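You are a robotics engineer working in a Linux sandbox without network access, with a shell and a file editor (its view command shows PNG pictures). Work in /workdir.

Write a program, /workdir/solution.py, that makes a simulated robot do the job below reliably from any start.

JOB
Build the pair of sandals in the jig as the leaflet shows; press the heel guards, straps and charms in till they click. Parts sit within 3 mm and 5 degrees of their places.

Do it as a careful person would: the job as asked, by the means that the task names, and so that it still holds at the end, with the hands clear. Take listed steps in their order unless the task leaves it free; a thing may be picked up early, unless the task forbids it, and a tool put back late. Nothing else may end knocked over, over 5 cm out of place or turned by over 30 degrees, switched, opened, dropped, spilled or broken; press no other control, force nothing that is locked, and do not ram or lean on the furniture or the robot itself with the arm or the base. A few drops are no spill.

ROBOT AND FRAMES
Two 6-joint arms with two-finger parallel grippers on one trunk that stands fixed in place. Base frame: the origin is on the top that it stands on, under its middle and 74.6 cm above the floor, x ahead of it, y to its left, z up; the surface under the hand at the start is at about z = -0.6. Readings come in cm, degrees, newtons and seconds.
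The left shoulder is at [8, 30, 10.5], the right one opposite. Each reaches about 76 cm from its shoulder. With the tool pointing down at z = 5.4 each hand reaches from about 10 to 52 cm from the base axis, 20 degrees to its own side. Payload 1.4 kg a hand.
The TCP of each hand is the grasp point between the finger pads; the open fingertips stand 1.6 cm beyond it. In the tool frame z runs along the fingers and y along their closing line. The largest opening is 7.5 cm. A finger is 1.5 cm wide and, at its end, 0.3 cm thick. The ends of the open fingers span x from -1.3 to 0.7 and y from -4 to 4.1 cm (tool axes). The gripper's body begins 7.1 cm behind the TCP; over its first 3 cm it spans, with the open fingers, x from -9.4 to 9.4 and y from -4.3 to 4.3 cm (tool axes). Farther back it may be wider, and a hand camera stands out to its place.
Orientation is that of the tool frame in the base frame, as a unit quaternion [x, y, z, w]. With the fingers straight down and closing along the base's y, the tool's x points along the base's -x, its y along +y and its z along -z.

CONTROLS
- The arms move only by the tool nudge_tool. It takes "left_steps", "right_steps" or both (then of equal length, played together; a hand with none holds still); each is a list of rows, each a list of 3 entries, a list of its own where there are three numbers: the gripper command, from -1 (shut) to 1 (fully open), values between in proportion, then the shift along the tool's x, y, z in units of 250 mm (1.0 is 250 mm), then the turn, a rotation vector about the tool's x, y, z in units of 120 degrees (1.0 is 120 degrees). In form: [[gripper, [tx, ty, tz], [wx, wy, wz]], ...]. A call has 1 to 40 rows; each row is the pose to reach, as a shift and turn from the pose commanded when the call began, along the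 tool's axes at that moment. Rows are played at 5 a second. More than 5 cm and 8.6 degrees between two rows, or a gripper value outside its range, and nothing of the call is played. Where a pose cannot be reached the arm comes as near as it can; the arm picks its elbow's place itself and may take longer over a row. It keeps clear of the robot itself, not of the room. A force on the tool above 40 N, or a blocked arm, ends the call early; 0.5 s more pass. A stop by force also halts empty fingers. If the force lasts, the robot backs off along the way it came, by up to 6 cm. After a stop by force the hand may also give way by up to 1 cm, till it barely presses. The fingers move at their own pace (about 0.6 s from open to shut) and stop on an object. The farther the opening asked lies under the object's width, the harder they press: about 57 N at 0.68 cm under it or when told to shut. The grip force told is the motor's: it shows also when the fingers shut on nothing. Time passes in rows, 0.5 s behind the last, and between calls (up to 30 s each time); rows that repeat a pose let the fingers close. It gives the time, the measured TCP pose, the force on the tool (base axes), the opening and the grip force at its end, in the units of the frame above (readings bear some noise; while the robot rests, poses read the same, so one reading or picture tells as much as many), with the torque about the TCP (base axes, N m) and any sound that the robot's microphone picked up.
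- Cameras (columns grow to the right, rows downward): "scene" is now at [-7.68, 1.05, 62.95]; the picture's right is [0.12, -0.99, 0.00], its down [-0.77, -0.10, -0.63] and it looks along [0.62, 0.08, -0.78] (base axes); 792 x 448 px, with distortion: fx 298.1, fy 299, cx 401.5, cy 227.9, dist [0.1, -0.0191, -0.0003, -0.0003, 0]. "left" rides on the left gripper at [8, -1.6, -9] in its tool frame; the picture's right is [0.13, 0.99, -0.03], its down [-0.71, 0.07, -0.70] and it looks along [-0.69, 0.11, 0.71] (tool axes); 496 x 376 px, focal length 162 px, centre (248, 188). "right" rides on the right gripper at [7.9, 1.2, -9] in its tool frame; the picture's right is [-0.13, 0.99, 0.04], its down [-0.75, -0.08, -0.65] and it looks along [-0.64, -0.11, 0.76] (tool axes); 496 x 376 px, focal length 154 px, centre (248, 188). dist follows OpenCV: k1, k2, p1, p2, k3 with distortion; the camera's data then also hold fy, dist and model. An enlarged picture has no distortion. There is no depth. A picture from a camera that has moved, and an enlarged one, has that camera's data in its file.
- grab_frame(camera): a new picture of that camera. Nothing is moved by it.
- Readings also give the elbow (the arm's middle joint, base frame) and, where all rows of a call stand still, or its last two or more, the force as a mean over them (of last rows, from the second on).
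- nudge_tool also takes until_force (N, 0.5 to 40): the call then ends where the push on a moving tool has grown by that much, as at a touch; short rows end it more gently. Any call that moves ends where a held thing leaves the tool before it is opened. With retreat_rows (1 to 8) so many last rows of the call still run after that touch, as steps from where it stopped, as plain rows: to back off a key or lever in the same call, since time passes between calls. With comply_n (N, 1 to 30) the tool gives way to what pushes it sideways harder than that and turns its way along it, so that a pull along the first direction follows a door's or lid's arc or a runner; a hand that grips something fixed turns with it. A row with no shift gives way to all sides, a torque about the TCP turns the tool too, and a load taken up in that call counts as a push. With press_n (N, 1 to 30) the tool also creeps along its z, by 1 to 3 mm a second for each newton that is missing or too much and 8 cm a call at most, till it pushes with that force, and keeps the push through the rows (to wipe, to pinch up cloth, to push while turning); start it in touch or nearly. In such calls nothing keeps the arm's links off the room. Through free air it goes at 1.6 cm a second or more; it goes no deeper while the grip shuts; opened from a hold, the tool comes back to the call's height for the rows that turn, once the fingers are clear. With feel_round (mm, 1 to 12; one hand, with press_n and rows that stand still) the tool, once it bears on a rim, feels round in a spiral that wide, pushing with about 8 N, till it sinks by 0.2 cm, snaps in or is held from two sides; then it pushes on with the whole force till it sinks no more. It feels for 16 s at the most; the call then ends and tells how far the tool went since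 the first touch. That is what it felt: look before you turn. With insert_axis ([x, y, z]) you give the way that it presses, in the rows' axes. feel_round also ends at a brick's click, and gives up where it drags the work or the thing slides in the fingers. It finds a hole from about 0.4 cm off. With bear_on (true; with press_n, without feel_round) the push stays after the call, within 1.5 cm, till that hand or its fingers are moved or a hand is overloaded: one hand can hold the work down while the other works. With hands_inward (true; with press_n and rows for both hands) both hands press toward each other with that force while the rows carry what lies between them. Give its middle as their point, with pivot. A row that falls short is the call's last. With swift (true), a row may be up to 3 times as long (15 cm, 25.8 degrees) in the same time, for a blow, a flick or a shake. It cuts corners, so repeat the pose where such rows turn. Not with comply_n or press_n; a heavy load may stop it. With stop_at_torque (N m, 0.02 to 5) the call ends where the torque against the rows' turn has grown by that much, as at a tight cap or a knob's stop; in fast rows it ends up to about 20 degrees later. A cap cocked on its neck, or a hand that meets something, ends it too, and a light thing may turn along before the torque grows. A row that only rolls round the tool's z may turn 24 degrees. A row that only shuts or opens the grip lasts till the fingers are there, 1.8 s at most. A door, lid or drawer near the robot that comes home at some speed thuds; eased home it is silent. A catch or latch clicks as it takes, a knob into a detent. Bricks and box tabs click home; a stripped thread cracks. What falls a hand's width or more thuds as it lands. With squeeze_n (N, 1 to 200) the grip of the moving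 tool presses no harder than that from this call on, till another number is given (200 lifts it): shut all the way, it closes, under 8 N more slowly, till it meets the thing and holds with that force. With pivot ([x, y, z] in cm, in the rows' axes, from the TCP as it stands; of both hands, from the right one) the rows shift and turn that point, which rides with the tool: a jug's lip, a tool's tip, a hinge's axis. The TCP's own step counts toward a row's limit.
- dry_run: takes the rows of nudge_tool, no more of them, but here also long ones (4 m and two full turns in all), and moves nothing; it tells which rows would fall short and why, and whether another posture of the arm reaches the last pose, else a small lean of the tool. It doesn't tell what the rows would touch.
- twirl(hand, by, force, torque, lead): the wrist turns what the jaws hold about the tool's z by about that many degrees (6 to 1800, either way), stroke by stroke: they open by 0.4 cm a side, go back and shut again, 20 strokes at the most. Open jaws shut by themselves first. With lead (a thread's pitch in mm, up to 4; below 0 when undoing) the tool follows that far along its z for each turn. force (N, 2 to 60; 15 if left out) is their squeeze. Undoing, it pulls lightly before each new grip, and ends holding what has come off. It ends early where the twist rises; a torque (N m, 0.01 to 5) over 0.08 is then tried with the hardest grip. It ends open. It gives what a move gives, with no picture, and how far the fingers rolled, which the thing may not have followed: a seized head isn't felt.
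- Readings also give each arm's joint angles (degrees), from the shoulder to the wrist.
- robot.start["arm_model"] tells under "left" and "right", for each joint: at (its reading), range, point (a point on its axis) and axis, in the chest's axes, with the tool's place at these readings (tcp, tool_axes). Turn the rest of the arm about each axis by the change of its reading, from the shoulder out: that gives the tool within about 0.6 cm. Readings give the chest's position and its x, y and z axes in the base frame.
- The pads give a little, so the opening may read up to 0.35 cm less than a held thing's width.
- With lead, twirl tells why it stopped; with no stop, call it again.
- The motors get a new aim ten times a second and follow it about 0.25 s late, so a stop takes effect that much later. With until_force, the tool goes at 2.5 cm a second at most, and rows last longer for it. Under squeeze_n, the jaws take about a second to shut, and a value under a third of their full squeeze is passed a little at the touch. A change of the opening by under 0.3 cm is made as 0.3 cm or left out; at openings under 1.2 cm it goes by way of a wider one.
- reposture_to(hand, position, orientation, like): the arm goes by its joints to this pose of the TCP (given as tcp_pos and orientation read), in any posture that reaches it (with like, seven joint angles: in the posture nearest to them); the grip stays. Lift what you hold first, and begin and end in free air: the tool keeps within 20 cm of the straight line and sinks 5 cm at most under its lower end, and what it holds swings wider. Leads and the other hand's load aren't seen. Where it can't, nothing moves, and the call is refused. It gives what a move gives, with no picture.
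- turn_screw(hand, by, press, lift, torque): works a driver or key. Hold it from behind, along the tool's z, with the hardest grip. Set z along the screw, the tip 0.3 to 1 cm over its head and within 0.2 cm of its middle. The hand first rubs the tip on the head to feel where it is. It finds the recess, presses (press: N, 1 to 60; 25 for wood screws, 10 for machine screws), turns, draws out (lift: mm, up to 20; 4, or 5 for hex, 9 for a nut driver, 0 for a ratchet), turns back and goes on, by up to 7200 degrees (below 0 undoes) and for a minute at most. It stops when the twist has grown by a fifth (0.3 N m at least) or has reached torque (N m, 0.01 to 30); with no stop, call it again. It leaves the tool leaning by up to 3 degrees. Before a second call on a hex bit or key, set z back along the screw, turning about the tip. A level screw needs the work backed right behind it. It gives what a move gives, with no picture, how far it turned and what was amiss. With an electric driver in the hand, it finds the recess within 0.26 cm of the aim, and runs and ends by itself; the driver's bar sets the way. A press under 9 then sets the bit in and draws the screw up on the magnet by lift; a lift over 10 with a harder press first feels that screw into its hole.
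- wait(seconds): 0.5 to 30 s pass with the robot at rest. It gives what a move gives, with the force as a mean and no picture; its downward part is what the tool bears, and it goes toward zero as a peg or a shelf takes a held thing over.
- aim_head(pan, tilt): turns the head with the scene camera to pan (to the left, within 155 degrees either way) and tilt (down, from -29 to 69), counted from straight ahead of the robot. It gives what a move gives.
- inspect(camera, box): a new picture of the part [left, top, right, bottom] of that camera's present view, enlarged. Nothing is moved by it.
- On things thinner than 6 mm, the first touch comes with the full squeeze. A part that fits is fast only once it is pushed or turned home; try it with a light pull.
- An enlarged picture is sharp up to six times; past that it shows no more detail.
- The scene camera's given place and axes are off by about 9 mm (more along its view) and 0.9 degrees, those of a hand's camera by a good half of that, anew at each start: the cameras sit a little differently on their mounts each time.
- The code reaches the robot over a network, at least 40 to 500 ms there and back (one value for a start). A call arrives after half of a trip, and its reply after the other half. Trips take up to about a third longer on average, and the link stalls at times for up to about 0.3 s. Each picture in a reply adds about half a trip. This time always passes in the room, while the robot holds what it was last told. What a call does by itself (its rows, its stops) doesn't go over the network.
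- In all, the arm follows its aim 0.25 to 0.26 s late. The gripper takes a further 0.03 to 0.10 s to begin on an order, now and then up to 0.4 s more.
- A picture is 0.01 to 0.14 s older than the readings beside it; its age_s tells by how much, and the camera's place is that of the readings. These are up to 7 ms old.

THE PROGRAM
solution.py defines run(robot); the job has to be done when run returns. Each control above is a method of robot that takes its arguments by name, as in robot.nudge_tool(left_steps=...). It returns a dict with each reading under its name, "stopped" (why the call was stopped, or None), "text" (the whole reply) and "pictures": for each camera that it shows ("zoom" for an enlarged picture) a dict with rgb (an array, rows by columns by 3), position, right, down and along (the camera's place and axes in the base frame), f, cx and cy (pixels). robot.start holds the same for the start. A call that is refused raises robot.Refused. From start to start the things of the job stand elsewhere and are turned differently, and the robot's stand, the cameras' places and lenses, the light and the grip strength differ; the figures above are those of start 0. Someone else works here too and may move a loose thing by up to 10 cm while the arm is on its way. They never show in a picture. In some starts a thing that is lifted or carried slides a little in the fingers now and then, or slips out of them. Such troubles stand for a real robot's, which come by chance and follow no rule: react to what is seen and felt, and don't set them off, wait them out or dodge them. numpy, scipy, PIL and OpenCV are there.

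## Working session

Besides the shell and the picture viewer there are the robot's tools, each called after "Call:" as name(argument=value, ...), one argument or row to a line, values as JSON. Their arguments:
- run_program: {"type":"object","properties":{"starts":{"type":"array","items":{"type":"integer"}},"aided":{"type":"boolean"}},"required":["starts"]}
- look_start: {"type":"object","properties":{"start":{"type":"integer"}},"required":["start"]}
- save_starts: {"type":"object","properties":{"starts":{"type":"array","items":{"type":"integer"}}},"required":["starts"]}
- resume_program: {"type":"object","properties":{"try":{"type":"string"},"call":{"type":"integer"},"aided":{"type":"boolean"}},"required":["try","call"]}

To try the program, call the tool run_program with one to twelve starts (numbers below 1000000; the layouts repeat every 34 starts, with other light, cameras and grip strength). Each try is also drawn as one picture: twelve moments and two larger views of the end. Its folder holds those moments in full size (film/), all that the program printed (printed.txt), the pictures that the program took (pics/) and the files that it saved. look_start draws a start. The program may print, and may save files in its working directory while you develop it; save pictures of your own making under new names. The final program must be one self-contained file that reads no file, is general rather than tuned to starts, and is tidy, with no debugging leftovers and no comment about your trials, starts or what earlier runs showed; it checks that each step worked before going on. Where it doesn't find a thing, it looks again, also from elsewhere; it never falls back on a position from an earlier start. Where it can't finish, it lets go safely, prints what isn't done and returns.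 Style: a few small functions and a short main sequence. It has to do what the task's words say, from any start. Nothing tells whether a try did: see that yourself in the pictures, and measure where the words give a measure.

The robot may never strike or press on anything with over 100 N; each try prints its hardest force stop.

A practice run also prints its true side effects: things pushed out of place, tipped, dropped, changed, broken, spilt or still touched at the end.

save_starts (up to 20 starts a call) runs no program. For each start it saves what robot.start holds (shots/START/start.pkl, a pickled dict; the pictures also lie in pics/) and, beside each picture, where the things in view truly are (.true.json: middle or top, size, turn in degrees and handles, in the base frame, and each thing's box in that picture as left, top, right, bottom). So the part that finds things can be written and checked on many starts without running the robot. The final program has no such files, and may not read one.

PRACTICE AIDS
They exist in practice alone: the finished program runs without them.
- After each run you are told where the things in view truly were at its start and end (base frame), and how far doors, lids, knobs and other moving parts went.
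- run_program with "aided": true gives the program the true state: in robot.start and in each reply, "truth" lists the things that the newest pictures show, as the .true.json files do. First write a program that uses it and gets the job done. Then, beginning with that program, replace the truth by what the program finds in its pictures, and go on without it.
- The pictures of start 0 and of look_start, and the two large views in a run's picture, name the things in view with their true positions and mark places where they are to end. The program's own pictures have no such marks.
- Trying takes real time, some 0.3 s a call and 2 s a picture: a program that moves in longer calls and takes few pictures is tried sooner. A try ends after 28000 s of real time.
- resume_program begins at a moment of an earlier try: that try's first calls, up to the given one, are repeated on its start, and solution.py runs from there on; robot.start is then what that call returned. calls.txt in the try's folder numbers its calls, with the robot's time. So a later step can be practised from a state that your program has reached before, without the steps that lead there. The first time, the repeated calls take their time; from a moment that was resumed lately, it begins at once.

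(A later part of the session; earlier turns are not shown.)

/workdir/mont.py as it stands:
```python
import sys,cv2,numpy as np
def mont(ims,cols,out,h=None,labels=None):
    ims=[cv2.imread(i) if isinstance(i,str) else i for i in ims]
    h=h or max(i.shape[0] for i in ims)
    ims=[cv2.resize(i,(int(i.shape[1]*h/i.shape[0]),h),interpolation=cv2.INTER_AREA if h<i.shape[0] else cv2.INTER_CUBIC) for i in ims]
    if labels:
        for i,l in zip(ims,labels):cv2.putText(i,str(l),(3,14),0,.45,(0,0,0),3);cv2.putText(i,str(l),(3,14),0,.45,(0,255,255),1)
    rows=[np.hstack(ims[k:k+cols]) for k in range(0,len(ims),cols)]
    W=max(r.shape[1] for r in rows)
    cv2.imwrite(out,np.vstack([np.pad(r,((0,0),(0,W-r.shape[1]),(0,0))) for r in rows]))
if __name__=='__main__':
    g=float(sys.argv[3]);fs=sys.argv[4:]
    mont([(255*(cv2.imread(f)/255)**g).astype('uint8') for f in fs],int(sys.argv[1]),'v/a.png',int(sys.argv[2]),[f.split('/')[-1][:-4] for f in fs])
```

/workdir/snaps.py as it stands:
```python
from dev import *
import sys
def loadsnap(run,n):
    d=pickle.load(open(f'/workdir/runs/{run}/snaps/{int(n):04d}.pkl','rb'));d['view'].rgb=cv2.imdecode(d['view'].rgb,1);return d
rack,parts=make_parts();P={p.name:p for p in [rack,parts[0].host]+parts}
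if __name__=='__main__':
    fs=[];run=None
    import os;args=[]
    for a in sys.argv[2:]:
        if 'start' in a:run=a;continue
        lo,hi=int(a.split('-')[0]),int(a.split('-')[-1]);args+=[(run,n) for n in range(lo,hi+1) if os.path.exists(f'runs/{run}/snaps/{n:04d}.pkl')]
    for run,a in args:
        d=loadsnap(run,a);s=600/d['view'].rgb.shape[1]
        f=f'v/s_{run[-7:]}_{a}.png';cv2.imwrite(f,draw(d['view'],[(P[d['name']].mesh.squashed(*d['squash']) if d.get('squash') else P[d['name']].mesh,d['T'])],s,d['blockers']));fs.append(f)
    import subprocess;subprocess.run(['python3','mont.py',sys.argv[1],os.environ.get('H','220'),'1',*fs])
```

View /workdir/v/a.png

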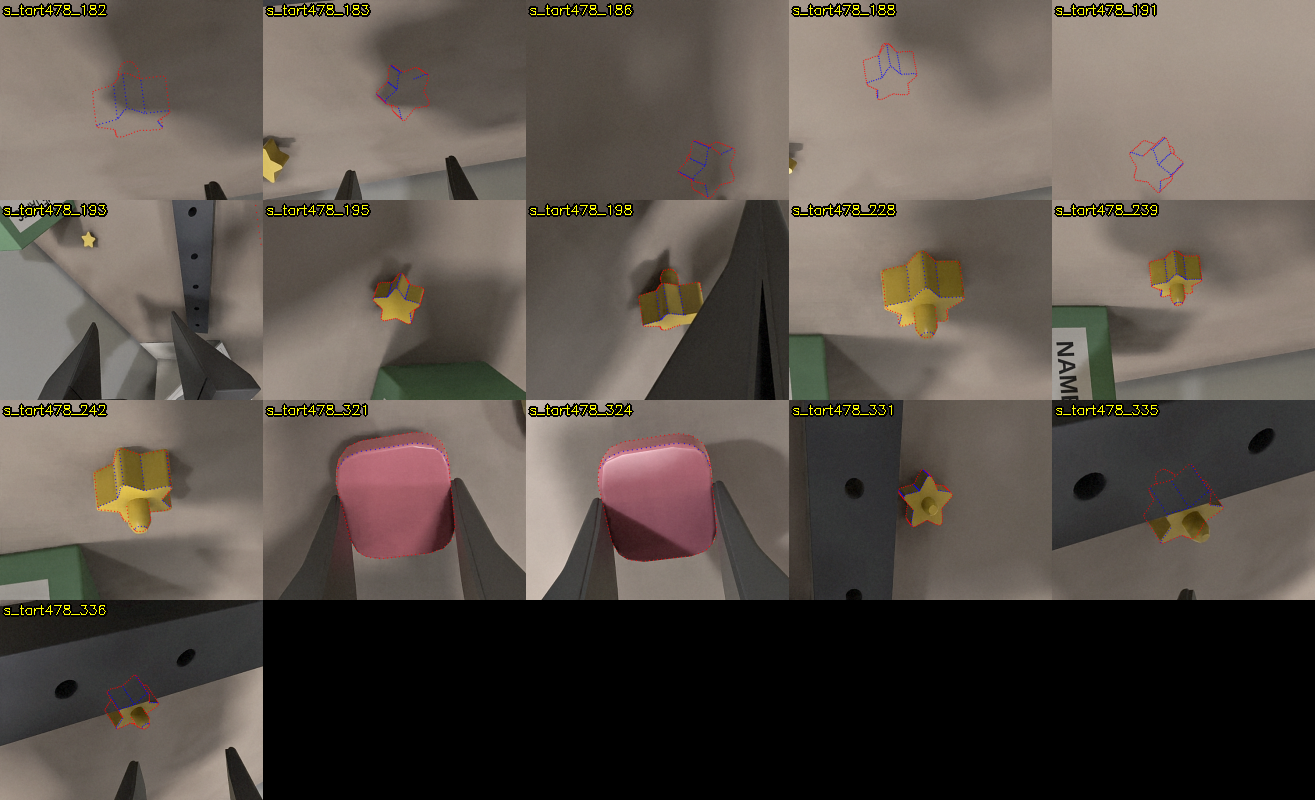

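```bash
cd /workdir; cat src/8_*.py
```

```text
# ------------------------------------------------------------------ choosing grasps

# By kind: squeeze (N), force that presses it home (N), height of the approach, how far short of its seat it is let go
Handling = namedtuple('Handling', 'squeeze force rise short')
HANDLING = {'sole': Handling(14, 6, 2.4, 0), 'cushion': Handling(9, 6, 1.8, .5), 'footbed': Handling(10, 6, 1.8, .27),
            'guard': Handling(6, 34, 3.4, .5), 'strap': Handling(6, 34, 2.4, .4), 'charm': Handling(200, 34, 2.2, 0)}
# Where on the pads a part may sit: x in the tool's frame, distance from the tip, cost
PADS = [(.07, .75, 0), (.07, .42, .2), (.07, .28, .5), (.4, .23, 1), (-.3, .23, 1)]
DEEP_PADS = [(.07, 1.5, 0), (.07, 1.1, .7)]  # a heel guard turns out of a shallow pinch
END_PINCHES = {'footbed': [((0, 5.3, .7), 0, 4.9, 2), ((0, -3.5, .7), 0, 4.55, 2)],
               'strap': [*(((x, 0, 3.3), 90, 5.6, abs(x)) for x in (-2.3, -1.3, 1.3, 2.3)),
                         *(((0, y, 2.6), 0, 5.84, 4) for y in (-1.7, 1.7))]}
Grasps = namedtuple('Grasps', 'pose width opening cost')
Place = namedtuple('Place', 'host T cost short is_seat', defaults=(0, 0, False))
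Move = namedtuple('Move', 'cost arm grasp width opening place')


def opposite_sides(outline, z, step, most_skew=.4):
    """Pinches across an outline, whose two points of contact face each other well enough."""
    for angle in np.arange(0, 180, step):
        R = turn('z', angle)[:2, :2]
        along, aside = (outline @ R).T
        a, b = aside[along > along.max() - .03], aside[along < along.min() + .03]
        skew = max(a.min() - b.max(), b.min() - a.max(), 0) / np.ptp(along)
        if skew < most_skew:
            centre = R @ ((along.max() + along.min()) / 2, (a.mean() + b.mean()) / 2)
            pointed = max(np.ptp(a), np.ptp(b)) < .25 * np.ptp(along)
            yield (*centre, z), angle, np.ptp(along), 8 * skew + .7 * pointed + np.ptp(along) / 2


def pinches(part):
    """Where the fingers may close on a part: the point between them, their direction about z, the width and a cost."""
    top, outline = part.mesh.hull[:, 2].max(), part.mesh.hull[:, :2]
    if part.kind == 'charm':
        heights = (.47, .6 if tilt(part.T) < 135 else .27)
        return [(*pinch, cost + extra) for z, extra in zip(heights, (0, .7))
                for *pinch, cost in opposite_sides(outline, z, 9)]
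    if part.kind == 'cushion':
        return list(opposite_sides(outline, top - .1, 15))
    if part.kind == 'footbed':
        return [((0, y, top - .15), 0, 4.9, abs(y - .5) / 3) for y in (-1, .5, 2, 3.5)]
    if part.kind == 'sole':
        sides = [[np.interp(y, *side[np.argsort(side[:, 1])].T[::-1])
                  for side in (outline[outline[:, 0] < 0], outline[outline[:, 0] > 0])]
                 for y in (-1, -2.5, -4)]
        return [(((a + b) / 2, y, -.4), 0, b - a, -y / 4) for y, (a, b) in zip((-1, -2.5, -4), sides)]
    if part.kind == 'guard':
        return [((0, -.44, top / 2 + z), 0, 4.89, abs(z) / 2) for z in (-1.3, -.6, 0, .6, 1.3)]
    return [((0, .3, 2.3), 0, 5.84, 4), ((0, 0, top - 1), 90, 5.6, 0)]


def make_grasps(points, pitches, pads, margins=(.55, .3)):
    """Poses of the tool in a part's frame."""
    rows = [(pose(point) @ turn('z', angle + flip) @ turn('y', 180 + pitches) @ pose((-x, 0, depth - TIP)),
             width, min(WIDEST, width + 2 * margin), cost + pad_cost + 4 * (margins[0] - margin))
            for (point, angle, width, cost), flip, (x, depth, pad_cost),
            margin in itertools.product(points, (-90, 90), pads, margins)]
    poses, *others = zip(*rows)
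    return Grasps(np.concatenate(poses), *(np.repeat(column, len(pitches)) for column in others))


def deepened(grasps, corners):
    """The grasps, pushed on till each fingertip has passed the corner that it will close on."""
    _, across, along = np.moveaxis(move(inv(grasps.pose), corners), -1, 0)
    contacts = [np.where(side > side.max(1, keepdims=True) - .03, along, np.inf).min(1) for side in (across, -across)]
    return grasps._replace(pose=grasps.pose @ pose(np.outer((np.max(contacts, 0) + .22 - TIP).clip(0), (0, 0, 1))))


def endways(grasps):
    """The grasps, turned so that they close along the part's z."""
    return grasps._replace(pose=turn('y', 90) @ grasps.pose)


def rolled(grasps, roll):
    """The grasps, with the hand tipped toward one finger."""
    return grasps._replace(pose=grasps.pose @ lift(TIP - .5) @ turn('x', roll) @ lift(.5 - TIP))


def grasps_of(part, more_pinches=(), roll=0):
    most = 42 if len(part.rests) == 1 else 180
    pitches = np.arange(-most, min(most + 1, 180), 5. if part.kind == 'guard' else 6.)
    sets = [make_grasps([*pinches(part), *more_pinches], pitches,
                        {'charm': PADS[1:], 'guard': DEEP_PADS}.get(part.kind, PADS))]
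    if part.kind == 'charm':
        sets.append(endways(make_grasps([(((PEG - HEAD) / 2, 0, 0), 0, HEAD + PEG, 4)], pitches, PADS[:3])))
    if part.kind == 'guard':
        rims = [((-GUARD_HEIGHT / 2, y, x), 0, GUARD_HEIGHT, 3) for x, y in arc(2.35, 205, 335, 3)]
        sets.append(endways(make_grasps(rims, pitches, PADS[:1])))
    grasps = rolled(Grasps(*map(np.concatenate, zip(*sets))), roll)
    if part.kind == 'charm':
        return deepened(grasps, part.mesh.hull)
    return grasps._replace(width=grasps.width * np.cos(np.radians(roll)))


def peg_grasps(roll):
    """Holds on a charm's peg that keep clear of its head."""
    points = [((0, 0, .1 - PEG), angle, PEG_WIDTH, 0) for angle in range(0, 180, 10)]
    grasps = rolled(make_grasps(points, np.arange(60., 301, 6), PADS[1:]), roll)
    return selected(grasps, move(grasps.pose, SHUT_TIPS)[..., 2].max(1) < 0)


def makeshift_grasps(part):
    """Sets of holds that will do to fetch a part: near its ends, askew, by a peg, or with the hand tipped."""
    ends = END_PINCHES.get(part.kind, [])
    for slant in (0, 9, 17, 24, 31):
        askew = [(point, angle + side * slant, width / np.cos(np.radians(slant)), cost + 2)
                 for point, angle, width, cost in pinches(part) + ends
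                 for side in (-1, 1) if slant and part.mesh.size > 5]
        yield grasps_of(part, ends + askew)
        for side in (-1, 1) if slant and len(part.rests) > 1 else ():
            yield grasps_of(part, ends, side * slant)
        if part.kind == 'charm':
            yield from map(peg_grasps, {-slant, slant})


def selected(grasps, which):
    return Grasps(*(column[which] for column in grasps))


def workable(arm, places, grasps, costs, room, rise, enough=np.inf, one_per=None):
    """Adds to the costs, by place and grasp, what it takes to get the hand there; infinite where that cannot be done.

    The cheapest pairs are tried first, till there are enough, or if asked till there is one per 'place' or 'grasp'.
    """
    downward, sideways = (places[:, 2, :3] @ grasps.pose[:, :3, axis].T for axis in (2, 1))
    pairs = np.argwhere(np.isfinite(costs) & (downward < -.5) & ((abs(sideways) < .45) | (grasps.opening == 0)))
    i, k = pairs[RANDOM.permutation(len(pairs))[:20000]].T
    T, totals = places[i] @ grasps.pose[k], np.full(costs.shape, np.inf)
    q = arm.joints(np.array([T, lift(rise) @ T]))
    slack = arm.leeway(q).min(0)
    cost = costs[i, k] + 4 * (1 + downward[i, k]) + 4 * abs(sideways[i, k]) + (10 - slack).clip(0) / 5
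    order, key = np.flatnonzero(slack > 3), {'place': i, 'grasp': k, None: np.arange(len(i))}[one_per]
    order = order[room.headroom(room.wide, move(T[order], BODY_CORNERS)) > -.1]
    order = order[np.argsort(cost[order])]
    while len(order) and enough > 0:
        n = order[:200]
        fingers = move(T[n], finger_points(grasps.opening[k[n]]))
        free = np.minimum(room.headroom(room.fine, fingers), room.headroom(room.wide, move(T[n], BODY)) - .2)
        cost[n] += 4 * (.3 - free).clip(0) + (.3 - room.headroom(room.wide, fingers)).clip(0, .5)
        cost[n] += 10 * (room.headroom(room.wide, fingers[:, FINGER_ROOTS]) < 0) + 3 * room.crowding(move(T[n], BODY))
        n = n[free > .04]
        from_itself = self_gap(arm, q[:, n], grasps.opening[k[n]]).min(0)
        cost[n] += 10 * (1.2 - from_itself).clip(0)
        n = n[arm_is_clear(arm, q[:, n], room).all(0) & (from_itself > arm.least_gap)]
        totals[i[n], k[n]] = cost[n]
        order, enough = order[200:][~np.isin(key[order[200:]], key[n])], enough - len(n)
    return totals


def leaning(T, axis, lean):
    """The pose, tipped about one of its own axes."""
    return T @ pose(R=spin(np.multiply.outer(lean, axis)))


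def tipped_back(part, seat, ahead, height, lean):
    """A heel guard's pose over its slot, leaning back on its foot."""
    foot = pose(move(seat, part.mesh.middle) + (0, -1, -GUARD_HEIGHT / 2))
    return pose((0, ahead, part.entry + height)) @ foot @ turn('x', lean) @ inv(foot) @ seat


def present_hold(arm):
    return Grasps(arm.grasp[None], np.array([arm.span]), np.array([arm.width + .4]), np.zeros(1))


def ways_to_take(arm, part, room, grasps=None):
    if arm.load:
        return present_hold(arm)
    T, grasps = part.T, grasps or grasps_of(part)
    costs = grasps.cost + norm(T[:3, 3] - arm.base[:3, 3]) / 30
    alike = [norm(angles(inv(hold) @ grasps.pose), axis=1) < 10
             for side, hold in part.failed_holds[-8:] if side == arm.side]
    costs += .5 * len(alike) + np.array([0, 3, np.inf])[np.minimum(sum(alike), 2)]
    costs = workable(arm, T[None], grasps, costs[None], room, HANDLING[part.kind].rise)[0]
    grasps = selected(grasps._replace(cost=costs), np.isfinite(costs))
    eyes = (lift(HANDLING[part.kind].rise) @ T @ grasps.pose @ arm.mount)[:, :3, 3]
    return grasps._replace(cost=grasps.cost + 3 * room.cover(eyes, part.middle))


def handling_costs(arm, part, places, grasps, room, **limits):
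    """By place and grasp: the cost of holding the part there."""
    _, poses, costs, short, is_seat = map(np.array, zip(*places))
    # Squeezed across, a strap misses its slots
    too_narrow = np.outer(is_seat, abs(grasps.pose[:, 0, 1]) > .7) & (part.kind == 'strap')
    costs = np.where(too_narrow, np.inf, costs[:, None] + grasps.cost)
    if part.kind == 'charm' and is_seat.all():  # it turns in a skewed pinch, and only an upright hand can press it home
        square = [width for _, _, width, _ in opposite_sides(part.mesh.hull[:, :2], 0, 9, .05)]
        costs += np.where(np.isin(grasps.width, square), 3 * (grasps.pose[:, 2, 2] > -.94), np.inf)
    if part.kind == 'guard' and is_seat.all():
        for lean in (7, 14):
            costs += 4 * np.isinf(workable(arm, tipped_back(part, poses, -.3, .3, lean), grasps, costs, room, .3))
    return workable(arm, pose(np.outer(short, (0, 0, 1))) @ poses, grasps, costs, room,
                    HANDLING[part.kind].rise, **limits)


def moves(arms, part, places, room, holds=None):
    """For the places that the part can be taken to: the best move to each, the cheapest first."""
    found = []
    for arm in arms:
        grasps = ways_to_take(arm, part, room, holds)
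        if len(grasps.pose) and places:
            costs = handling_costs(arm, part, places, grasps, room, enough=400)
            found += [Move(row[k], arm, grasps.pose[k], grasps.width[k], grasps.opening[k], place)
                      for place, row, k in zip(places, costs, costs.argmin(1)) if np.isfinite(row[k])]
    return sorted(found, key=lambda option: option.cost)


def seat_places(part):
    seats = part.seats[(tilt(part.seats) < 90) | (part.kind == 'guard' and not part.turned_over)]
    return [Place(part.host, T, 0, HANDLING[part.kind].short, True) for T in seats]


def awkwardness(part, poses):
    """How far these poses are turned from the part's seat."""
    between = inv(part.seat @ part.symmetry[:1 if part.turned_over else None])[:, None] @ poses
    turned = np.degrees(np.arccos(((np.trace(between[..., :3, :3], axis1=-2, axis2=-1) - 1) / 2).clip(-1, 1)))
    return (tilt(between) / 15 + turned / 90).min(0)


def table_places(part, arms, room):
    """Free places on the table, in front of the robot, where the part may be laid down."""
    spots = Chart(TABLE[0] + 10, (TABLE[1, 0] - 10, 6), 4).points().reshape(-1, 3) + (*RANDOM.uniform(-3, 1, 2), 0)
    clearance = Room.chart.lookup(ndimage.distance_transform_edt(room.fine == 0), spots) * Room.chart.step
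    reach = np.array([abs(norm((spots - arm.base[:3, 3])[:, :2], axis=1) - 32) for arm in arms])
    costs = reach.min(0) / 8 + norm(spots, axis=1) / 25 + (11 - clearance).clip(0) / 3
    good = np.flatnonzero((clearance > 3) & (move(inv(arms[0].stand), spots)[:, 0] > 14))
    for_each_and_all = (costs + np.vstack([reach, reach.max(0)]) / 5)[:, good] + RANDOM.uniform(0, 1.5, len(good))
    chosen = np.unique(good[np.argsort(for_each_and_all)[:, :4]])
    rests = [alike for rest in part.rests
             for alike in sorted(part.symmetry[:, :3, :3] @ rest, key=part.T[2, :3].dot)[:2]]
    turns = orientations(np.unique(np.round(rests, 6), axis=0), folds(1), 30) @ pose(-part.mesh.middle)
    turns[:, 2, 3] -= move(turns, part.mesh.hull)[..., 2].min(1)
    poses = (pose(spots[chosen])[:, None] @ turns).reshape(-1, 4, 4)
    samples = part.mesh.points[::len(part.mesh.points) // 60] - part.mesh.middle
    footprint = part.mesh.middle + np.vstack([samples * .4, samples + .5 * unit(samples)])
    free = Room.chart.lookup(room.wide, move(poses, footprint)).max(1) == 0
    shaky = [max(0, 12 - steadiness(part.mesh, -T[2, :3])) for T in turns]
    costs = np.add.outer(costs[chosen], shaky).ravel() + awkwardness(part, poses) + RANDOM.uniform(2, 3, len(poses))
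    return [Place(None, T, cost) for T, cost in zip(poses[free], costs[free])]


def hole_places(part):
    """A charm can stand in its hole, turned any way, while the hand takes a new hold."""
    poses = part.seats[0] @ turn('z', np.arange(0, 360, 15))
    return [Place(part.host, T, cost + RANDOM.uniform(9, 10), .3) for T, cost in zip(poses, awkwardness(part, poses))]


def slanted(part, place):
    """Ways to let a part go at a slant, from which it sinks onto a place where it lies on its side."""
    along = place.T[:3, 2]
    across = np.cross((0, 0, 1), along)
    for slant in {'charm': [12 * across], 'guard': [42 * across, 90 * along, -90 * along]}.get(part.kind, []):
        T = nudged(place.T @ pose(part.mesh.middle), np.r_[0, 0, 0, slant]) @ pose(-part.mesh.middle)
        if abs(along[2]) < .1:
            yield place._replace(T=lift(-move(T, part.mesh.hull)[:, 2].min()) @ T,
                                 cost=place.cost + 3 + norm(slant) / 10)


def stages(arms, part, room):
    """The part's seat, and then the places from which it takes one, two and three moves to get there."""
    goals = seat_places(part)
    yield goals
    places = table_places(part, arms, room) + (hole_places(part) if part.kind == 'charm' else [])
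    grasps = grasps_of(part)
    fit_now = np.isfinite([workable(arm, part.T[None], grasps, grasps.cost[None], room, 1)[0] for arm in arms]).any(0)
    grasps = selected(grasps, fit_now | (RANDOM.permutation(len(grasps.pose)) < 6000))
    for _ in range(3):
        costs = np.full(len(places), np.inf)
        for arm in arms if goals and places else []:
            onward = handling_costs(arm, part, goals, grasps, room, one_per='grasp').min(0)
            useful = selected(grasps._replace(cost=onward), np.isfinite(onward))
            by_grasp = handling_costs(arm, part, places, useful, room, one_per='place')
            costs = np.minimum(costs, by_grasp.min(1, initial=np.inf))
        goals = [place._replace(cost=cost) for place, cost in zip(places, costs) if np.isfinite(cost)]
        goals += [other for place in goals for other in slanted(part, place)]
        yield goals


def next_move(bench, part):
    """The first of the fewest moves that take the part to its seat, if there are any."""
    room = bench.room(part)
    if any(len(ways_to_take(arm, part, room).pose) for arm in bench.arms):
        for goals in stages(bench.arms, part, room):
            for plan in moves(bench.arms, part, goals, room):
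                return plan


def free_slides(bench, part, room):
    """Steps by which a part can slide, with costs that are lower the easier it is to get at afterwards."""
    outline, foot = ring(part.outline, 0), move(part.T, part.mesh.hull)[:, 2].min()
    rim = np.linspace(outline, np.roll(outline, 1, 0), 8).reshape(-1, 3) + (0, 0, foot)
    core = rim - .4 * unit(rim - rim.mean(0))
    space = ndimage.distance_transform_edt(room.fine == 0) * Room.chart.step
    on_a_sandal = foot > SOLE_HEIGHT and bench.jig.distance_to([part.middle]) < 0  # which would be dragged along
    for way, length in itertools.product(ring(circle(1, 24), 0), () if on_a_sandal else (2, 4.5, 8)):
        places = part.middle, part.middle + length * way
        track = core + way * np.linspace(0, length, 14)[:, None, None]
        overlaps = (Room.chart.lookup(room.fine, track) > foot + .1).sum(1)
        to_edge = [np.min([at[:2] - TABLE[0], TABLE[1] - at[:2]]) for at in places]
        reach = [min(abs(norm((at - arm.base[:3, 3])[:2]) - 32) for arm in bench.arms) for at in places]
        comes_free = np.diff(overlaps).max() <= 0 and overlaps[-1] == 0
        if comes_free and to_edge[1] > min(to_edge[0], 6) and reach[1] < max(reach[0], 24):
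            around = min(Room.chart.lookup(space, places[1]), 3.5)
            yield length * way, 2 * max(reach[1], 10) - 2 * around - length / 2 + RANDOM.uniform(0, 3)


def touch_points(part, way):
    """Where the shut fingertips may start to push a part this way, with costs. A guard rocks if pushed across."""
    corners = move(part.T, part.mesh.hull) - part.middle
    sides = ConvexHull(corners[:, :2]).equations
    *normal, offset = sides[(sides[:, :2] @ way[:2] / sides[:, 2]).argmax()]
    behind = part.middle - way * offset / (way[:2] @ normal) + (0, 0, corners[:, 2].min())
    cost = part.mesh.size * (1 - (way[:2] @ normal) ** 2)
    cost += 16 * (part.kind == 'guard') * np.cross(way, part.T[:3, 2])[2] ** 2
    return [(behind - back * way, cost + 2 * abs(back - 1.2), back) for back in (.7, 1.2, 2, 3)]


def pushes(arm, part, slides, room, without):
    """The arm's best way to make each slide: the cost, the arm, the tool's first pose and step, and the part's step."""
    options = [(point, step + (back - .4) * unit(step), cost + extra) for step, cost in slides
               for point, extra, back in touch_points(part, unit(step))]
    points, steps, costs = map(np.array, zip(*options))
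    outward = np.interp(norm((part.middle - arm.base[:3, 3])[:2]), (8, 20, 40, 60), (-35, 0, 0, 35))
    aside, lean, twist = RANDOM.uniform((-50, outward - 24, -120), (50, outward + 24, 120), (600, 3)).T
    poses = turn('z', aside) @ natural(arm, part.middle, lean, twist) @ pose((-.07, 0, .7 - TIP))
    poses[:, 2, 3] += .35 - move(poses, SHUT_TIPS)[..., 2].min(1)
    grasps = Grasps(poses, *np.zeros((3, len(poses))))
    grasps = selected(grasps, arm.leeway(arm.joints(pose(part.middle) @ poses)) > 0)
    edge_on = 1 - abs(unit(steps) @ unit(grasps.pose[:, :3, 1] * (1, 1, 0)).T)
    overhang = (-unit(steps) @ grasps.pose[:, :3, 2].T).clip(0)  # fingers that lean over a part press it down
    costs = costs[:, None] + 6 * edge_on + 40 / part.mesh.size * overhang ** 2
    totals = workable(arm, pose(points), grasps, costs, room, HANDLING[part.kind].rise, 3000)
    for share in (1, .5):
        totals[np.isinf(workable(arm, pose(points + share * steps), grasps, totals, without, 1))] = np.inf
    for (gain, _), rows in zip(slides, np.split(np.arange(len(points)), len(slides))):
        if totals[rows].min(initial=np.inf) < np.inf:
            i = rows[totals[rows].min(1).argmin()]
            yield totals[i].min(), arm, pose(points[i]) @ grasps.pose[totals[i].argmin()], steps[i], gain


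def best_slide(bench, part):
    """A way to push a part to where it is easier to get at, if possible to where a hand can take it."""
    room, without, moved, grasps = bench.room(), bench.room(part), copy.copy(part), grasps_of(part)
    slides = list(free_slides(bench, part, without))
    ways = sorted((way for arm in bench.arms if slides for way in pushes(arm, part, slides, room, without)),
                  key=lambda way: way[0])

    def cost_with_taking(way):
        moved.T, moved.failed_holds = pose(way[-1]) @ part.T, []
        costs = np.concatenate([np.full(8, 70),
                                *(ways_to_take(arm, moved, without, grasps).cost for arm in bench.arms)])
        return way[0] + np.sort(costs)[:8].mean()
    return min(ways[:30], key=cost_with_taking)[1:] if ways else None
```

```bash
cd /workdir; cat src/7_*.py; grep -n "def hover" -A14 src/*.py | cut -d- -f3-
```

```text
# ------------------------------------------------------------------ getting to know the work place

def pocket_white(view, jig=np.eye(4)):
    """The colour of the pockets' light grey floors."""
    spots = ring([(x * side, y) for side in (-1, 1) for x in (4, 5, 6) for y in range(-5, 6)], POCKET_FLOOR)
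    pixels = view.project(move(jig, spots))
    x, y = pixels[view.shows(pixels)].round().astype(int).T
    colours = view.rgb[y, x].astype(float)
    return np.median(colours[colours.min(1) >= np.median(colours.min(1))], 0)


def sight_jig(view):
    """Where the jig seems to be, for a camera whose pose may be a few centimetres and degrees off."""
    chart = Chart((-18, -18), (18, 18), .25)
    fits = match_outlines(view, chart, .7, [PLATE, *POCKETS], np.arange(-12, 13, 2))
    guess = peaks(chart, .7 - JIG_TOP, *fits, 1, 1)[0][1]
    best = guess, 0
    for shake in range(12):
        start = nudged(guess, RANDOM.normal(0, (.4, .4, .8, 3, 3, 1)) * (shake > 0))
        best = max(best, fit(JIG, guess, [view], (5, 5, 5, 9, 9, 9), scales=(6, 4, 3, 2, 1, 1), start=start),
                   key=lambda f: f[1])
        if best[1] > .65:
            break
    return best


def calibrate(arm, room):
    """Shows the jig to the hand's camera from all round, and fits the arm's errors to that."""
    middle, visited, whites = np.array([0, 0, JIG_TOP]), [], []
    spots = [middle + (x, y, 0) for x, y in ((0, 0), (-4, -4), (4, -4), (4, 4), (-4, 4))]
    for _ in range(18):
        q, cost = (np.concatenate(column) for column in zip(*(viewpoints(arm, spot, 30, room) for spot in spots)))
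        novelty = np.min([norm((q - v) * (2, 1, 1, 1, 1, .5), axis=1) for v in visited], 0) if visited else 0
        visited.append(q[np.argmax(novelty - 8 * cost)])
        try:
            travel(arm, visited[-1], room)
        except Trouble:
            continue
        view = arm.view(middle, 26)
        T, score = fit(JIG, np.eye(4), [view], (1, 1, 1, 3, 3, 3), scales=(4, 3, 2, 1, 1))
        if score < .65:
            T, score = sight_jig(view)
        log('jig', arm.side, score, gap(np.eye(4), T))  # DEV
        if score > .55:
            arm.sightings.append((arm.read, arm.command - arm.read, inv(view.T) @ T))
            arm.calibrate()
            whites.append(pocket_white(view, T))
            arm.white = np.median(whites, 0)
        if len(arm.sightings) >= 10:
            log('calibrated', arm.side, arm.calibrate().std(0), arm.white)  # DEV
            return
    raise Trouble('the %s camera does not make out the jig' % arm.side)


def scene_tiles(robot, whole):
    """Enlarged pictures that together cover the table within the arms' reach."""
    pixels = whole.project(Chart((-12, -76), (76, 76), 2).points().reshape(-1, 3))
    pixels = pixels[whole.shows(pixels)]
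    width, height = whole.size // 4
    for top in np.arange(pixels[:, 1].min(), pixels[:, 1].max(), height - 8).clip(0, whole.size[1] - height):
        row = pixels[abs(pixels[:, 1] - top - height / 2) < height / 2, 0]
        for left in np.linspace(row.min(), row.max() - width, int(np.ceil((np.ptp(row) - 10) / (width - 10)))).clip(0):
            reply = robot.inspect(camera='scene', box=[int(left), int(top), int(left + width), int(top + height)])
            yield reply['pictures']['zoom']


def scene_view(robot):
    picture = robot.grab_frame(camera='scene')['pictures']['scene']
    return View(picture, camera_pose(picture))


def find_stand(robot):
    """The robot's pose in the jig's frame, roughly."""
    for pan in (0, 20, -20):
        robot.aim_head(pan=pan, tilt=60)
        T, score = find_jig(scene_view(robot))
        if score > .45:
            robot.aim_head(pan=float(.5 * np.degrees(np.arctan2(T[1, 3], T[0, 3]))), tilt=60)
            return inv(T)
    raise Trouble('the jig is not in sight')


def overview(robot, stand, earlier=None):
    """A sharp picture of the whole table. Its camera is placed by the jig, or as in an earlier one."""
    picture = stitch(list(scene_tiles(robot, scene_view(robot))))
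    if earlier:
        return View(picture, *earlier)
    view = View(picture, stand @ camera_pose(picture))
    T, _ = fit(JIG, np.eye(4), [view.cropped((0, 0, 0), 34)], (1.5, 1.5, 1.5, 1, 1, 3), scales=(5, 3, 2, 1, 1))
    view.T = inv(T) @ view.T
    view.white = pocket_white(view)
    log('overview', _, gap(np.eye(4), T), view.white)  # DEV
    return view


def robot_silhouette(view, arms):
    """Mask of what the robot itself covers in the view."""
    ball, stand = box((-3.2,) * 3, (3.2,) * 3, 10), arms[0].stand
    pieces = [move(stand, np.vstack([ring(circle(5.5), 0), ring(circle(2.5, 8, (-8, 0)), 35)]))]
    for arm in arms:
        joints = np.vstack([move(arm.base, (0, 0, -7)), bones(arm, arm.q)[[0, 3, 4, 7, 8, 9]]])
        pieces += [np.vstack([a + ball, b + ball]) for a, b in zip(joints, joints[1:])]
        pieces += [move(arm.tool, np.vstack([BODY_CORNERS, finger_points(WIDEST)])),
                   move(arm.base, ring(BASE_PLATE, -10))]
    return np.any([silhouette(view, piece) for piece in pieces], 0)


def feel_height(arm, room):
    """Touches the jig with the shut fingers, to learn how far they stand from the camera."""
    spots = ring([(0, y) for y in range(-8, 9, 2)], JIG_TOP)
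    spots = spots[Room.chart.lookup(room.wide, spots) <= JIG_TOP + .01]
    grasps = make_grasps([((0, 0, 0), 0, 0, 0), ((0, 0, 0), 90, 0, 0)], np.arange(-15., 16, 5), [(.07, 0, 0)], (0,))
    costs = workable(arm, lift(.6) @ pose(spots), grasps, np.zeros((len(spots), len(grasps.pose))), room, 1)
    if np.isfinite(costs).any():
        i, k = np.unravel_index(costs.argmin(), costs.shape)
        T, arm.opening = pose(spots[i]) @ grasps.pose[k], 0
        travel(arm, arm.joints(lift(1.5) @ T), room)
        arm.touch_down(T, JIG_TOP)
        log('touch', arm.side, move(arm.tool, finger_points(0))[:, 2].min() - JIG_TOP, arm.terms[1, :3])  # DEV
        arm.touches.append((arm.read, arm.command - arm.read))
        arm.calibrate()
        arm.rise(2)


def hover(part, T, heights):
    """How far a part at T would float over what lies under it; below 0 if it would be sunk in that."""
    points = move(T, part.mesh.points)
    drops = points[:, 2].min() - Room.chart.lookup(heights, points)
    return drops[abs(drops).argmin()]


class Bench:
    """The two arms, and what is known of the things on the table."""

    def __init__(self, robot):
        self.robot, self.stand, self.active, self.scene_camera = robot, find_stand(robot), None, None
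        self.rack, self.parts = make_parts()
        self.jig, self.ground = self.parts[0].host, bare_table(self.stand)
        self.arms = left, right = Arm(robot, 'left', self.stand), Arm(robot, 'right', self.stand)
        left.other, right.other = right, left
        self.clutter = (4.7 + 1.2 * (Room.chart.points()[..., 1] - 15).clip(0, 18)).astype('f')
        self.unseen = np.ones(PLAN.shape, bool)

    def things(self):
        return [thing for thing in (self.jig, self.rack, *self.parts) if thing.T is not None]

    def loose(self):
        return [part for part in self.parts
                if part.T is not None and not part.placed and all(part is not arm.load for arm in self.arms)]

    def neighbours(self, part, reach):
        distances = {other: part.distance_to([*other.outline, other.middle])
                     for other in self.loose() if other is not part}
        return [other for other in sorted(distances, key=distances.get) if distances[other] < reach]

    def at_rest(self, part, T):
        """The pose, freed of small errors in tilt and height."""
        rests = np.concatenate(part.symmetry[:, :3, :3] @ np.transpose(part.rests), 1).T @ T[:3, :3].T
        middle, level = pose(move(T, part.mesh.middle)), rests[:, 2].min() < -.995
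        if level:
            T = middle @ righted(rests[rests[:, 2].argmin()]) @ inv(middle) @ T
        drop = hover(part, T, self.heights(part))
        return lift(-drop * (drop < .62 * level)) @ T

    def confirm(self, part, T):
        """Takes a part's pose from a close look, and clears its place of what was thought to be an unknown thing."""
        part.T, part.confirmed, part.seen_closely, part.searches, part.hints = T, True, True, [], []
        if not in_its_host(part):
            part.T = self.at_rest(part, T)
        for patch in self.unknown_things():
            self.clutter[patch & Room.chart.lookup(patch, [part.middle[:2], *part.outline]).any()] = 0
        around = norm(Room.chart.points() - part.middle, axis=-1) < part.mesh.size / 2 + 3
        for _ in range(8):
            if Room.chart.lookup(self.clutter, part.outline + .6 * unit(part.outline - part.middle[:2])).any():
                self.clutter[around] = cv2.erode(self.clutter, None)[around]

    def lying_on(self, part):
        return [other for other in self.neighbours(part, 0)
                if other.middle[2] > part.middle[2] + .3 and other.mesh.size < part.mesh.size]

    def in_the_way(self, part):
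        """Loose parts on this one or on the jig, or behind the jig where the sandals would bar the way to them."""
        others = sorted((other for other in self.loose() if other is not part), key=lambda other: other.middle[1])
        behind = [other for other in others
                  if abs(other.middle[0]) < 22 and other.middle[1] > (9 if other.kind == 'charm' else 19)]
        return self.lying_on(part) + [other for other in others if self.jig.distance_to([other.middle]) < -.3] + behind

    def heights(self, without=None):
        heights = self.ground.copy()
        for thing in self.things()[1:]:
            if thing is not without and all(thing is not arm.load for arm in self.arms):
                stamp(heights, thing.mesh, thing.T)
        return heights

    def room(self, without=None):
        return Room(np.maximum(self.heights(without), self.clutter))

    def blockers(self, arm, thing):
        """Triangles of all that may hide the thing from the hand's camera."""
        near = [other for other in self.things()[1:]
                if other is not thing and thing.distance_to([*other.outline, other.middle]) < 3]
        return np.vstack([move(arm.tool, finger_triangles(arm.width)),
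                          *(move(lift(.06) @ other.T, other.mesh.tri) for other in near)])

    def viewpoints(self, point, size, tried=()):
        """Ways to look at a point, unlike those tried, the best first: cost, line of sight, posture and arm."""
        room, options = self.room(), []
        for arm in self.arms:
            q, cost = viewpoints(arm, point, size, room)
            sight = unit((arm.place(q) @ arm.mount)[:, :3, 3] - point)
            cost += norm(point - arm.base[:3, 3]) / 12 + (arm is not self.active)
            cost += sum(5 * (sight @ way) ** 12 for way in tried)
            options += zip(cost, sight, q, itertools.repeat(arm))
        return sorted(options, key=lambda option: option[0])

    def go(self, arm, q, opening=None):
        """Takes an arm, with what it holds, to a posture, once the other arm is out of its way."""
        room = self.room()
        park(arm.other, room)
        self.active, arm.handled = arm, arm.load
        if arm.load:
            samples = arm.load.mesh.points[::len(arm.load.mesh.points) // 80]
            return travel(arm, q, room, move(inv(arm.grasp), samples))
        low = opening > arm.opening and room.headroom(room.wide, move(arm.tool, finger_points(opening))) < 1
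        if low or self_gap(arm, np.array([arm.q, q]), WIDEST).min() < 2:  # open fingers take up more room
            if opening < arm.opening:
                arm.grip(opening)
            travel(arm, q, room)
            return arm.grip(opening)
        arm.opening = opening
        travel(arm, q, room)

    def raise_arms(self, *posture):
        """Parks both arms, first the one that has been at work. An arm that is stopped tries again."""
        for arm in sorted(self.arms, key=lambda arm: arm is not self.active) * 2:
            with contextlib.suppress(Trouble):
                park(arm, self.room(), *posture)

    def survey(self, bow):
        """Looks over the table for all that has no known place. What the arms hide depends on how far they bow."""
        self.raise_arms(0, bow)
        view = overview(self.robot, self.stand, self.scene_camera)
        self.scene_camera = view.T, view.white
        wanted = [thing for thing in (self.rack, *self.parts) if thing.T is None]
        clutter, unseen = find_parts(view, wanted, self.things(), self.ground, robot_silhouette(view, self.arms))
        clutter = np.where(self.unseen, clutter,
                           (clutter | unseen) & (Room.chart.lookup(self.clutter, PLAN.points()) > 0))
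        self.unseen &= unseen
        self.clutter = clutter_heights(clutter, self.unseen)
        snap_plan(self, view)  # DEV
        self.raise_arms()

    def look_over(self, point):
        """Looks round a point on the table with a hand's camera, for all that has no known place."""
        for _, _, q, arm in self.viewpoints(point, 30)[:1]:
            self.go(arm, q, WIDEST)
            view = arm.view(point, 26)
            fingers = [move(arm.tool, np.vstack(finger_rings(WIDEST, side))) for side in (-1, 1)]
            hand = np.any([silhouette(view, finger) for finger in fingers], 0)
            region = (norm(PLAN.points() - point, axis=-1) < 20) & (Room.chart.lookup(self.clutter, PLAN.points()) < 4)
            wanted = [part for part in self.parts if part.T is None]
            find_parts(view, wanted, self.things(), self.ground, hand, .48, region)
            log(' look_over', point, [p.name for p in self.parts if p.T is None]); snap(view, self.jig, self.jig.T)  # DEV

    def unknown_things(self):
        """Masks of the low things on the table that have not been recognised."""
        labels, count = ndimage.label(self.clutter > 0)
        return [labels == k for k in range(1, count + 1) if self.clutter[labels == k].max() < 4]

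    def searches(self, part):
        """Ways to look for a part: where it was last, among unknown things, in hidden places, and everywhere."""
        first = [np.zeros(3), *move(self.stand, [(16, 40, 0), (16, -40, 0)])]
        rest = [*ring(circle(9, 4), 0),
                *move(self.stand, [(x, y, 0) for x in (18, 36, 54, 0) for y in range(-54, 55, 18)])]
        unknown = [Room.chart.points()[patch].mean(0)
                   for patch in self.unknown_things() if (self.ground[patch] > 0).mean() < .3]
        ways = [(self.look_over, part.last_places[-1:]), (part.follow_hint, [.24] * 3),
                (self.look_over, sorted(unknown, key=norm)[:5] + first),
                (self.survey, (-30, 20)), (part.follow_hint, [.24] * 4), (self.look_over, rest),
                (part.follow_hint, [.24] * 4)]
        return [(search, where) for search, wheres in ways for where in wheres]

    def find(self, part):
        """Goes on with the search for a part till there is something that may be it."""
        part.searches = part.searches or self.searches(part)
        while part.searches:
            search, where = part.searches.pop(0)
            with contextlib.suppress(Trouble):
                search(where)
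            if part.T is not None:
                return
        part.wrong_places = []
        raise Trouble('the %s is not in sight' % part.name)

    def prepare(self):
        self.survey(-30)
        for arm in self.arms:
            self.raise_arms()
            calibrate(arm, self.room())
            with contextlib.suppress(Trouble):
                feel_height(arm, self.room())
            self.active, arm.stand = arm, arm.base @ inv(arm.mounting)
        self.stand = (self.arms[0].stand + self.arms[1].stand) / 2
        self.ground = bare_table(self.stand)
        self.survey(20)
src/7_bench.py:127:def hover(part, T, heights):
    """How far a part at T would float over what lies under it; below 0 if it would be sunk in that."""
    points = move(T, part.mesh.points)
    drops = points[:, 2].min() - Room.chart.lookup(heights, points)
    return drops[abs(drops).argmin()]


class Bench:
    """The two arms, and what is known of the things on the table."""

    def __init__(self, robot):
        self.robot, self.stand, self.active, self.scene_camera = robot, find_stand(robot), None, None
        self.rack, self.parts = make_parts()
        self.jig, self.ground = self.parts[0].host, bare_table(self.stand)
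        self.arms = left, right = Arm(robot, 'left', self.stand), Arm(robot, 'right', self.stand)
```

```bash
cd /workdir; export OPENBLAS_NUM_THREADS=1; ls runs/062_start478/ck* | tr '\n' ' ' | sed 's#runs/062_start478/##g'; cat t102.py; cat t93.py
```

```text
ck0129.pkl ck0153.pkl ck0177.pkl ck0183.pkl ck0195.pkl ck0209.pkl ck0224.pkl ck0236.pkl ck0250.pkl ck0264.pkl ck0283.pkl ck0306.pkl ck0327.pkl ck0336.pkl ck0341.pkl ck0350.pkl ck0355.pkl ck0364.pkl ck0369.pkl ck0378.pkl ck0383.pkl ck0392.pkl ck0402.pkl ck0406.pkl ck0411.pkl ck0420.pkl ck0425.pkl ck0434.pkl ck0439.pkl ck0448.pkl ck0453.pkl ck0462.pkl ck0467.pkl ck0476.pkl ck0481.pkl ck0490.pkl ck0495.pkl ck0504.pkl ck0514.pkl ck0521.pkl import sys,pickle,devrun,time
from sandals import *
np.set_printoptions(precision=2,suppress=True,linewidth=200)
A=sys.argv[1:]
for ck,sn in zip(A[2::2],A[3::2]):
    b=devrun.loadck(A[0],int(ck));p=b.parts[int(A[1])]
    b.confirm(p,pickle.load(open('runs/%s/snaps/%04d.pkl'%(A[0],int(sn)),'rb'))['T'] if sn!='0' else p.T)
    room=b.room(p)
    print(ck,p.middle,'ways',[len(ways_to_take(a,p,room).pose) for a in b.arms],'makeshift',[sum(len(ways_to_take(a,p,room,g).pose) for a in b.arms) for g in makeshift_grasps(p)])
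    s=best_slide(b,p)
    if s:print('   slide',s[0].side,s[2],180-tilt(s[1]),s[1][2,1])
import sys,pickle
A=sys.argv[1:];sys.argv=sys.argv[:1]
from t81 import *
import devrun
b=devrun.loadck(A[0],int(A[1]));p=b.parts[int(A[2])]
if len(A)>3:b.confirm(p,pickle.load(open('runs/%s/snaps/%04d.pkl'%(A[0],int(A[3])),'rb'))['T'])
print(p.middle,heading(p.T),[(norm((p.middle-a.base[:3,3])[:2]).round(1),a.base[:3,3].round(1),a.terms[2].round(1)) for a in b.arms])
for roll in (0,9,-9,17,-17,24,-24):
    g=grasps_of(p,END_PINCHES.get(p.kind,[]),roll);why(b,p,g,roll);print('   ',[len(ways_to_take(a,p,b.room(p),g).pose) for a in b.arms])
```

```bash
cd /workdir; export OPENBLAS_NUM_THREADS=1; python3 t102.py 062_start478 14 195 195 209 209 224 224 264 264 341 341 2>&1 | grep -v Warn; W=150 ./L 062_start501 "SLANT\|travelled\|refit" | awk '$1>125&&$1<215'; W=150 ./L 062_start501 "SLANT\|travelled\|refit\|look_over" | awk '$1>215&&$1<410'; H=200 python3 snaps.py 6 062_start501 140-210
```

```text
195 [ 9.38 25.56  0.6 ] ways [0, 0] makeshift [0, 0, 0, 0, 0, 0, 0, 0, 0, 0, 0, 0, 0, 0, 0, 0, 0, 0, 0, 0, 0, 0]
   slide right [ 5.3  -9.18  0.  ] 46.978974298004744 0.7167000846544742
209 [10.37 25.06  0.67] ways [0, 0] makeshift [0, 0, 0, 0, 0, 0, 0, 0, 0, 0, 0, 0, 0, 0, 0, 0, 0, 0, 0, 0, 0, 0]
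   slide right [ 2.48 -9.27  0.  ] 52.655377596151055 0.7943621656693759
224 [10.04 23.36  0.7 ] ways [0, 0] makeshift [0, 5, 0, 0, 0, 2, 0, 0, 0, 0, 4, 0, 0, 0, 0, 2, 20, 0, 0, 0, 0, 8]
   slide right [ 4.15 -7.19  0.  ] 36.97228218580469 -0.5689877832661979
264 [ 6.46 16.21  0.7 ] ways [0, 0] makeshift [0, 0, 0, 0, 0, 0, 0, 0, 0, 0, 0, 0, 0, 0, 0, 0, 0, 0, 0, 0, 0, 0]
341 [ 6.44 16.22  0.7 ] ways [0, 0] makeshift [0, 0, 0, 0, 0, 0, 0, 0, 0, 0, 0, 0, 0, 0, 0, 0, 0, 0, 0, 0, 0, 0]
126 rec left square .81 [-.01 .01 .06 .45 2.49 1.56] tilt 1.32 low -.12 
126 == purple flower real 193 cpu 22
126 aside purple flower left 18.25 None [-29.83 -6.49] tilt 45.85 45.85 tool 27.55 27.55 pad [.52 1.54] w 1.53 2.13
130 felt inf 
135 gripped purple flower width .0 of 1.53 force 42.9 [.34 .38 1.04 .94 -1.4 -.24]
137 TROUBLE purple flower the fingers missed the purple flower
137 == green diamond real 219 cpu 26
140 rec purple flower .74 [-.27 -.37 -.93 -2.94 2.08 4.29] tilt 45.97 low .03 
140 aside green diamond left 18.09 None [15.58 -18.2] tilt 90.0 90.0 tool 18.66 18.66 pad [.89 1.05] w .48 1.08
144 felt inf 
149 TROUBLE green diamond the fingers do not get down to the green diamond
149 == purple flower real 237 cpu 28
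151 rec green diamond .61 [.11 -.32 -.31 -.49 -.45 .94] tilt 90.53 low -.32 
151 shove purple flower left [5.5 11.74 .59] [-10.6 . .] 18.69 side -.0 axis .69
159 slide felt -.28 tip -.28
166 rec purple flower .73 [.19 .86 .22 13.94 -87.42 -89.64] tilt 89.09 low -.05 
166 == green diamond real 269 cpu 36
166 shove green diamond left [7.42 11.66 .69] [8.8 . .] 21.09 side -.01 axis .99
175 slide felt -.24 tip -.24
182 rec green diamond -.0 [-.07 -.18 -.16 44.98 76.43 38.84] tilt 45.64 low .01 
183 rec green diamond .15 [1.62 1.49 1.57 44.23 80.47 43.93] tilt 47.5 low 1.74 
184 rec green diamond .15 [-.97 1.01 1.02 2.69 10.04 10.85] tilt 79.82 low 1.01 
189 rec green diamond .08 [-1.27 -.56 .91 -2.19 -3.46 12.23] tilt 93.57 low .85 
191 rec green diamond .15 [-1. 2.36 1.07 44.12 99.66 60.16] tilt 57.92 low 1.09 
193 rec green diamond .04 [-.73 1.78 1.2 -.31 -9.83 1.1] tilt 99.76 low 1.06 
193 TROUBLE green diamond the green diamond is not where it was seen
195 look_over [12.22 11.66 .] ['green diamond']
198 rec green diamond .35 [-.51 .38 -.15 -39.93 98.89 99.67] tilt 91.49 low -.16 
201 rec green diamond .51 [-.55 .42 .03 -38.9 103.91 102.96] tilt 89.63 low .01 
205 rec green diamond .4 [-.79 .25 .21 -43.5 100.28 97.5] tilt 88.91 low .2 
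205 TROUBLE green diamond the green diamond is not where it was seen
207 look_over [. . .] ['green diamond']
210 look_over [-25.6 -26.5 .57] ['green diamond']
213 look_over [53.92 -17.77 .19] ['green diamond']
348 rec green diamond .15 [2.93 -.82 -.1 -2.27 2.47 25.38] tilt 176.58 low -.25 
350 rec green diamond .03 [2.08 -2.08 -.4 -8.36 -2.33 9.76] tilt 171.15 low -.62 
358 rec green diamond .02 [.55 -2.5 .46 -9.13 -6.69 38.81] tilt 168.73 low .21 
358 TROUBLE green diamond the green diamond is not where it was seen
362 rec green diamond .41 [.94 -.41 -.1 -38.84 103.05 103.44] tilt 90.34 low -.12 
365 rec green diamond .35 [1.01 -.34 -.2 -40.25 98.65 99.9] tilt 91.64 low -.22 
367 rec green diamond .46 [.76 -.36 .33 -40.59 91.83 104.16] tilt 97.33 low .23 
367 TROUBLE green diamond the green diamond is not where it was seen
367 TROUBLE green diamond the green diamond is not in sight
374 rec green diamond .06 [1.86 -2.57 .2 -3.14 -.62 3.75] tilt 176.63 low .05 
376 rec green diamond .15 [1.64 -.33 -.34 -43.65 132.11 68.78] tilt 57.91 low -.23 
384 rec green diamond .1 [1.13 -1.82 .39 -18.04 92.66 79.8] tilt 95.51 low .28 
384 TROUBLE green diamond the green diamond is not where it was seen
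389 rec green diamond .4 [.97 -.42 .01 -40.18 102.31 102.29] tilt 90.09 low .0 
392 rec green diamond .34 [1.04 -.43 -.2 -40.14 98.82 99.66] tilt 91.48 low -.22 
394 rec green diamond .53 [1.03 -.27 -.23 -43.26 91.78 103.46] tilt 96.35 low -.33 
394 TROUBLE green diamond the green diamond is not where it was seen
398 rec green diamond .41 [-.67 .42 -.06 -39.6 102.71 102.46] tilt 90.04 low -.07 
400 rec green diamond .29 [-.69 -.1 .03 -38.69 99.17 95.98] tilt 90.47 low .02 
402 rec green diamond .5 [-.49 .67 -.39 -40.24 89.31 104.6] tilt 99.22 low -.53 
402 TROUBLE green diamond the green diamond is not where it was seen
```

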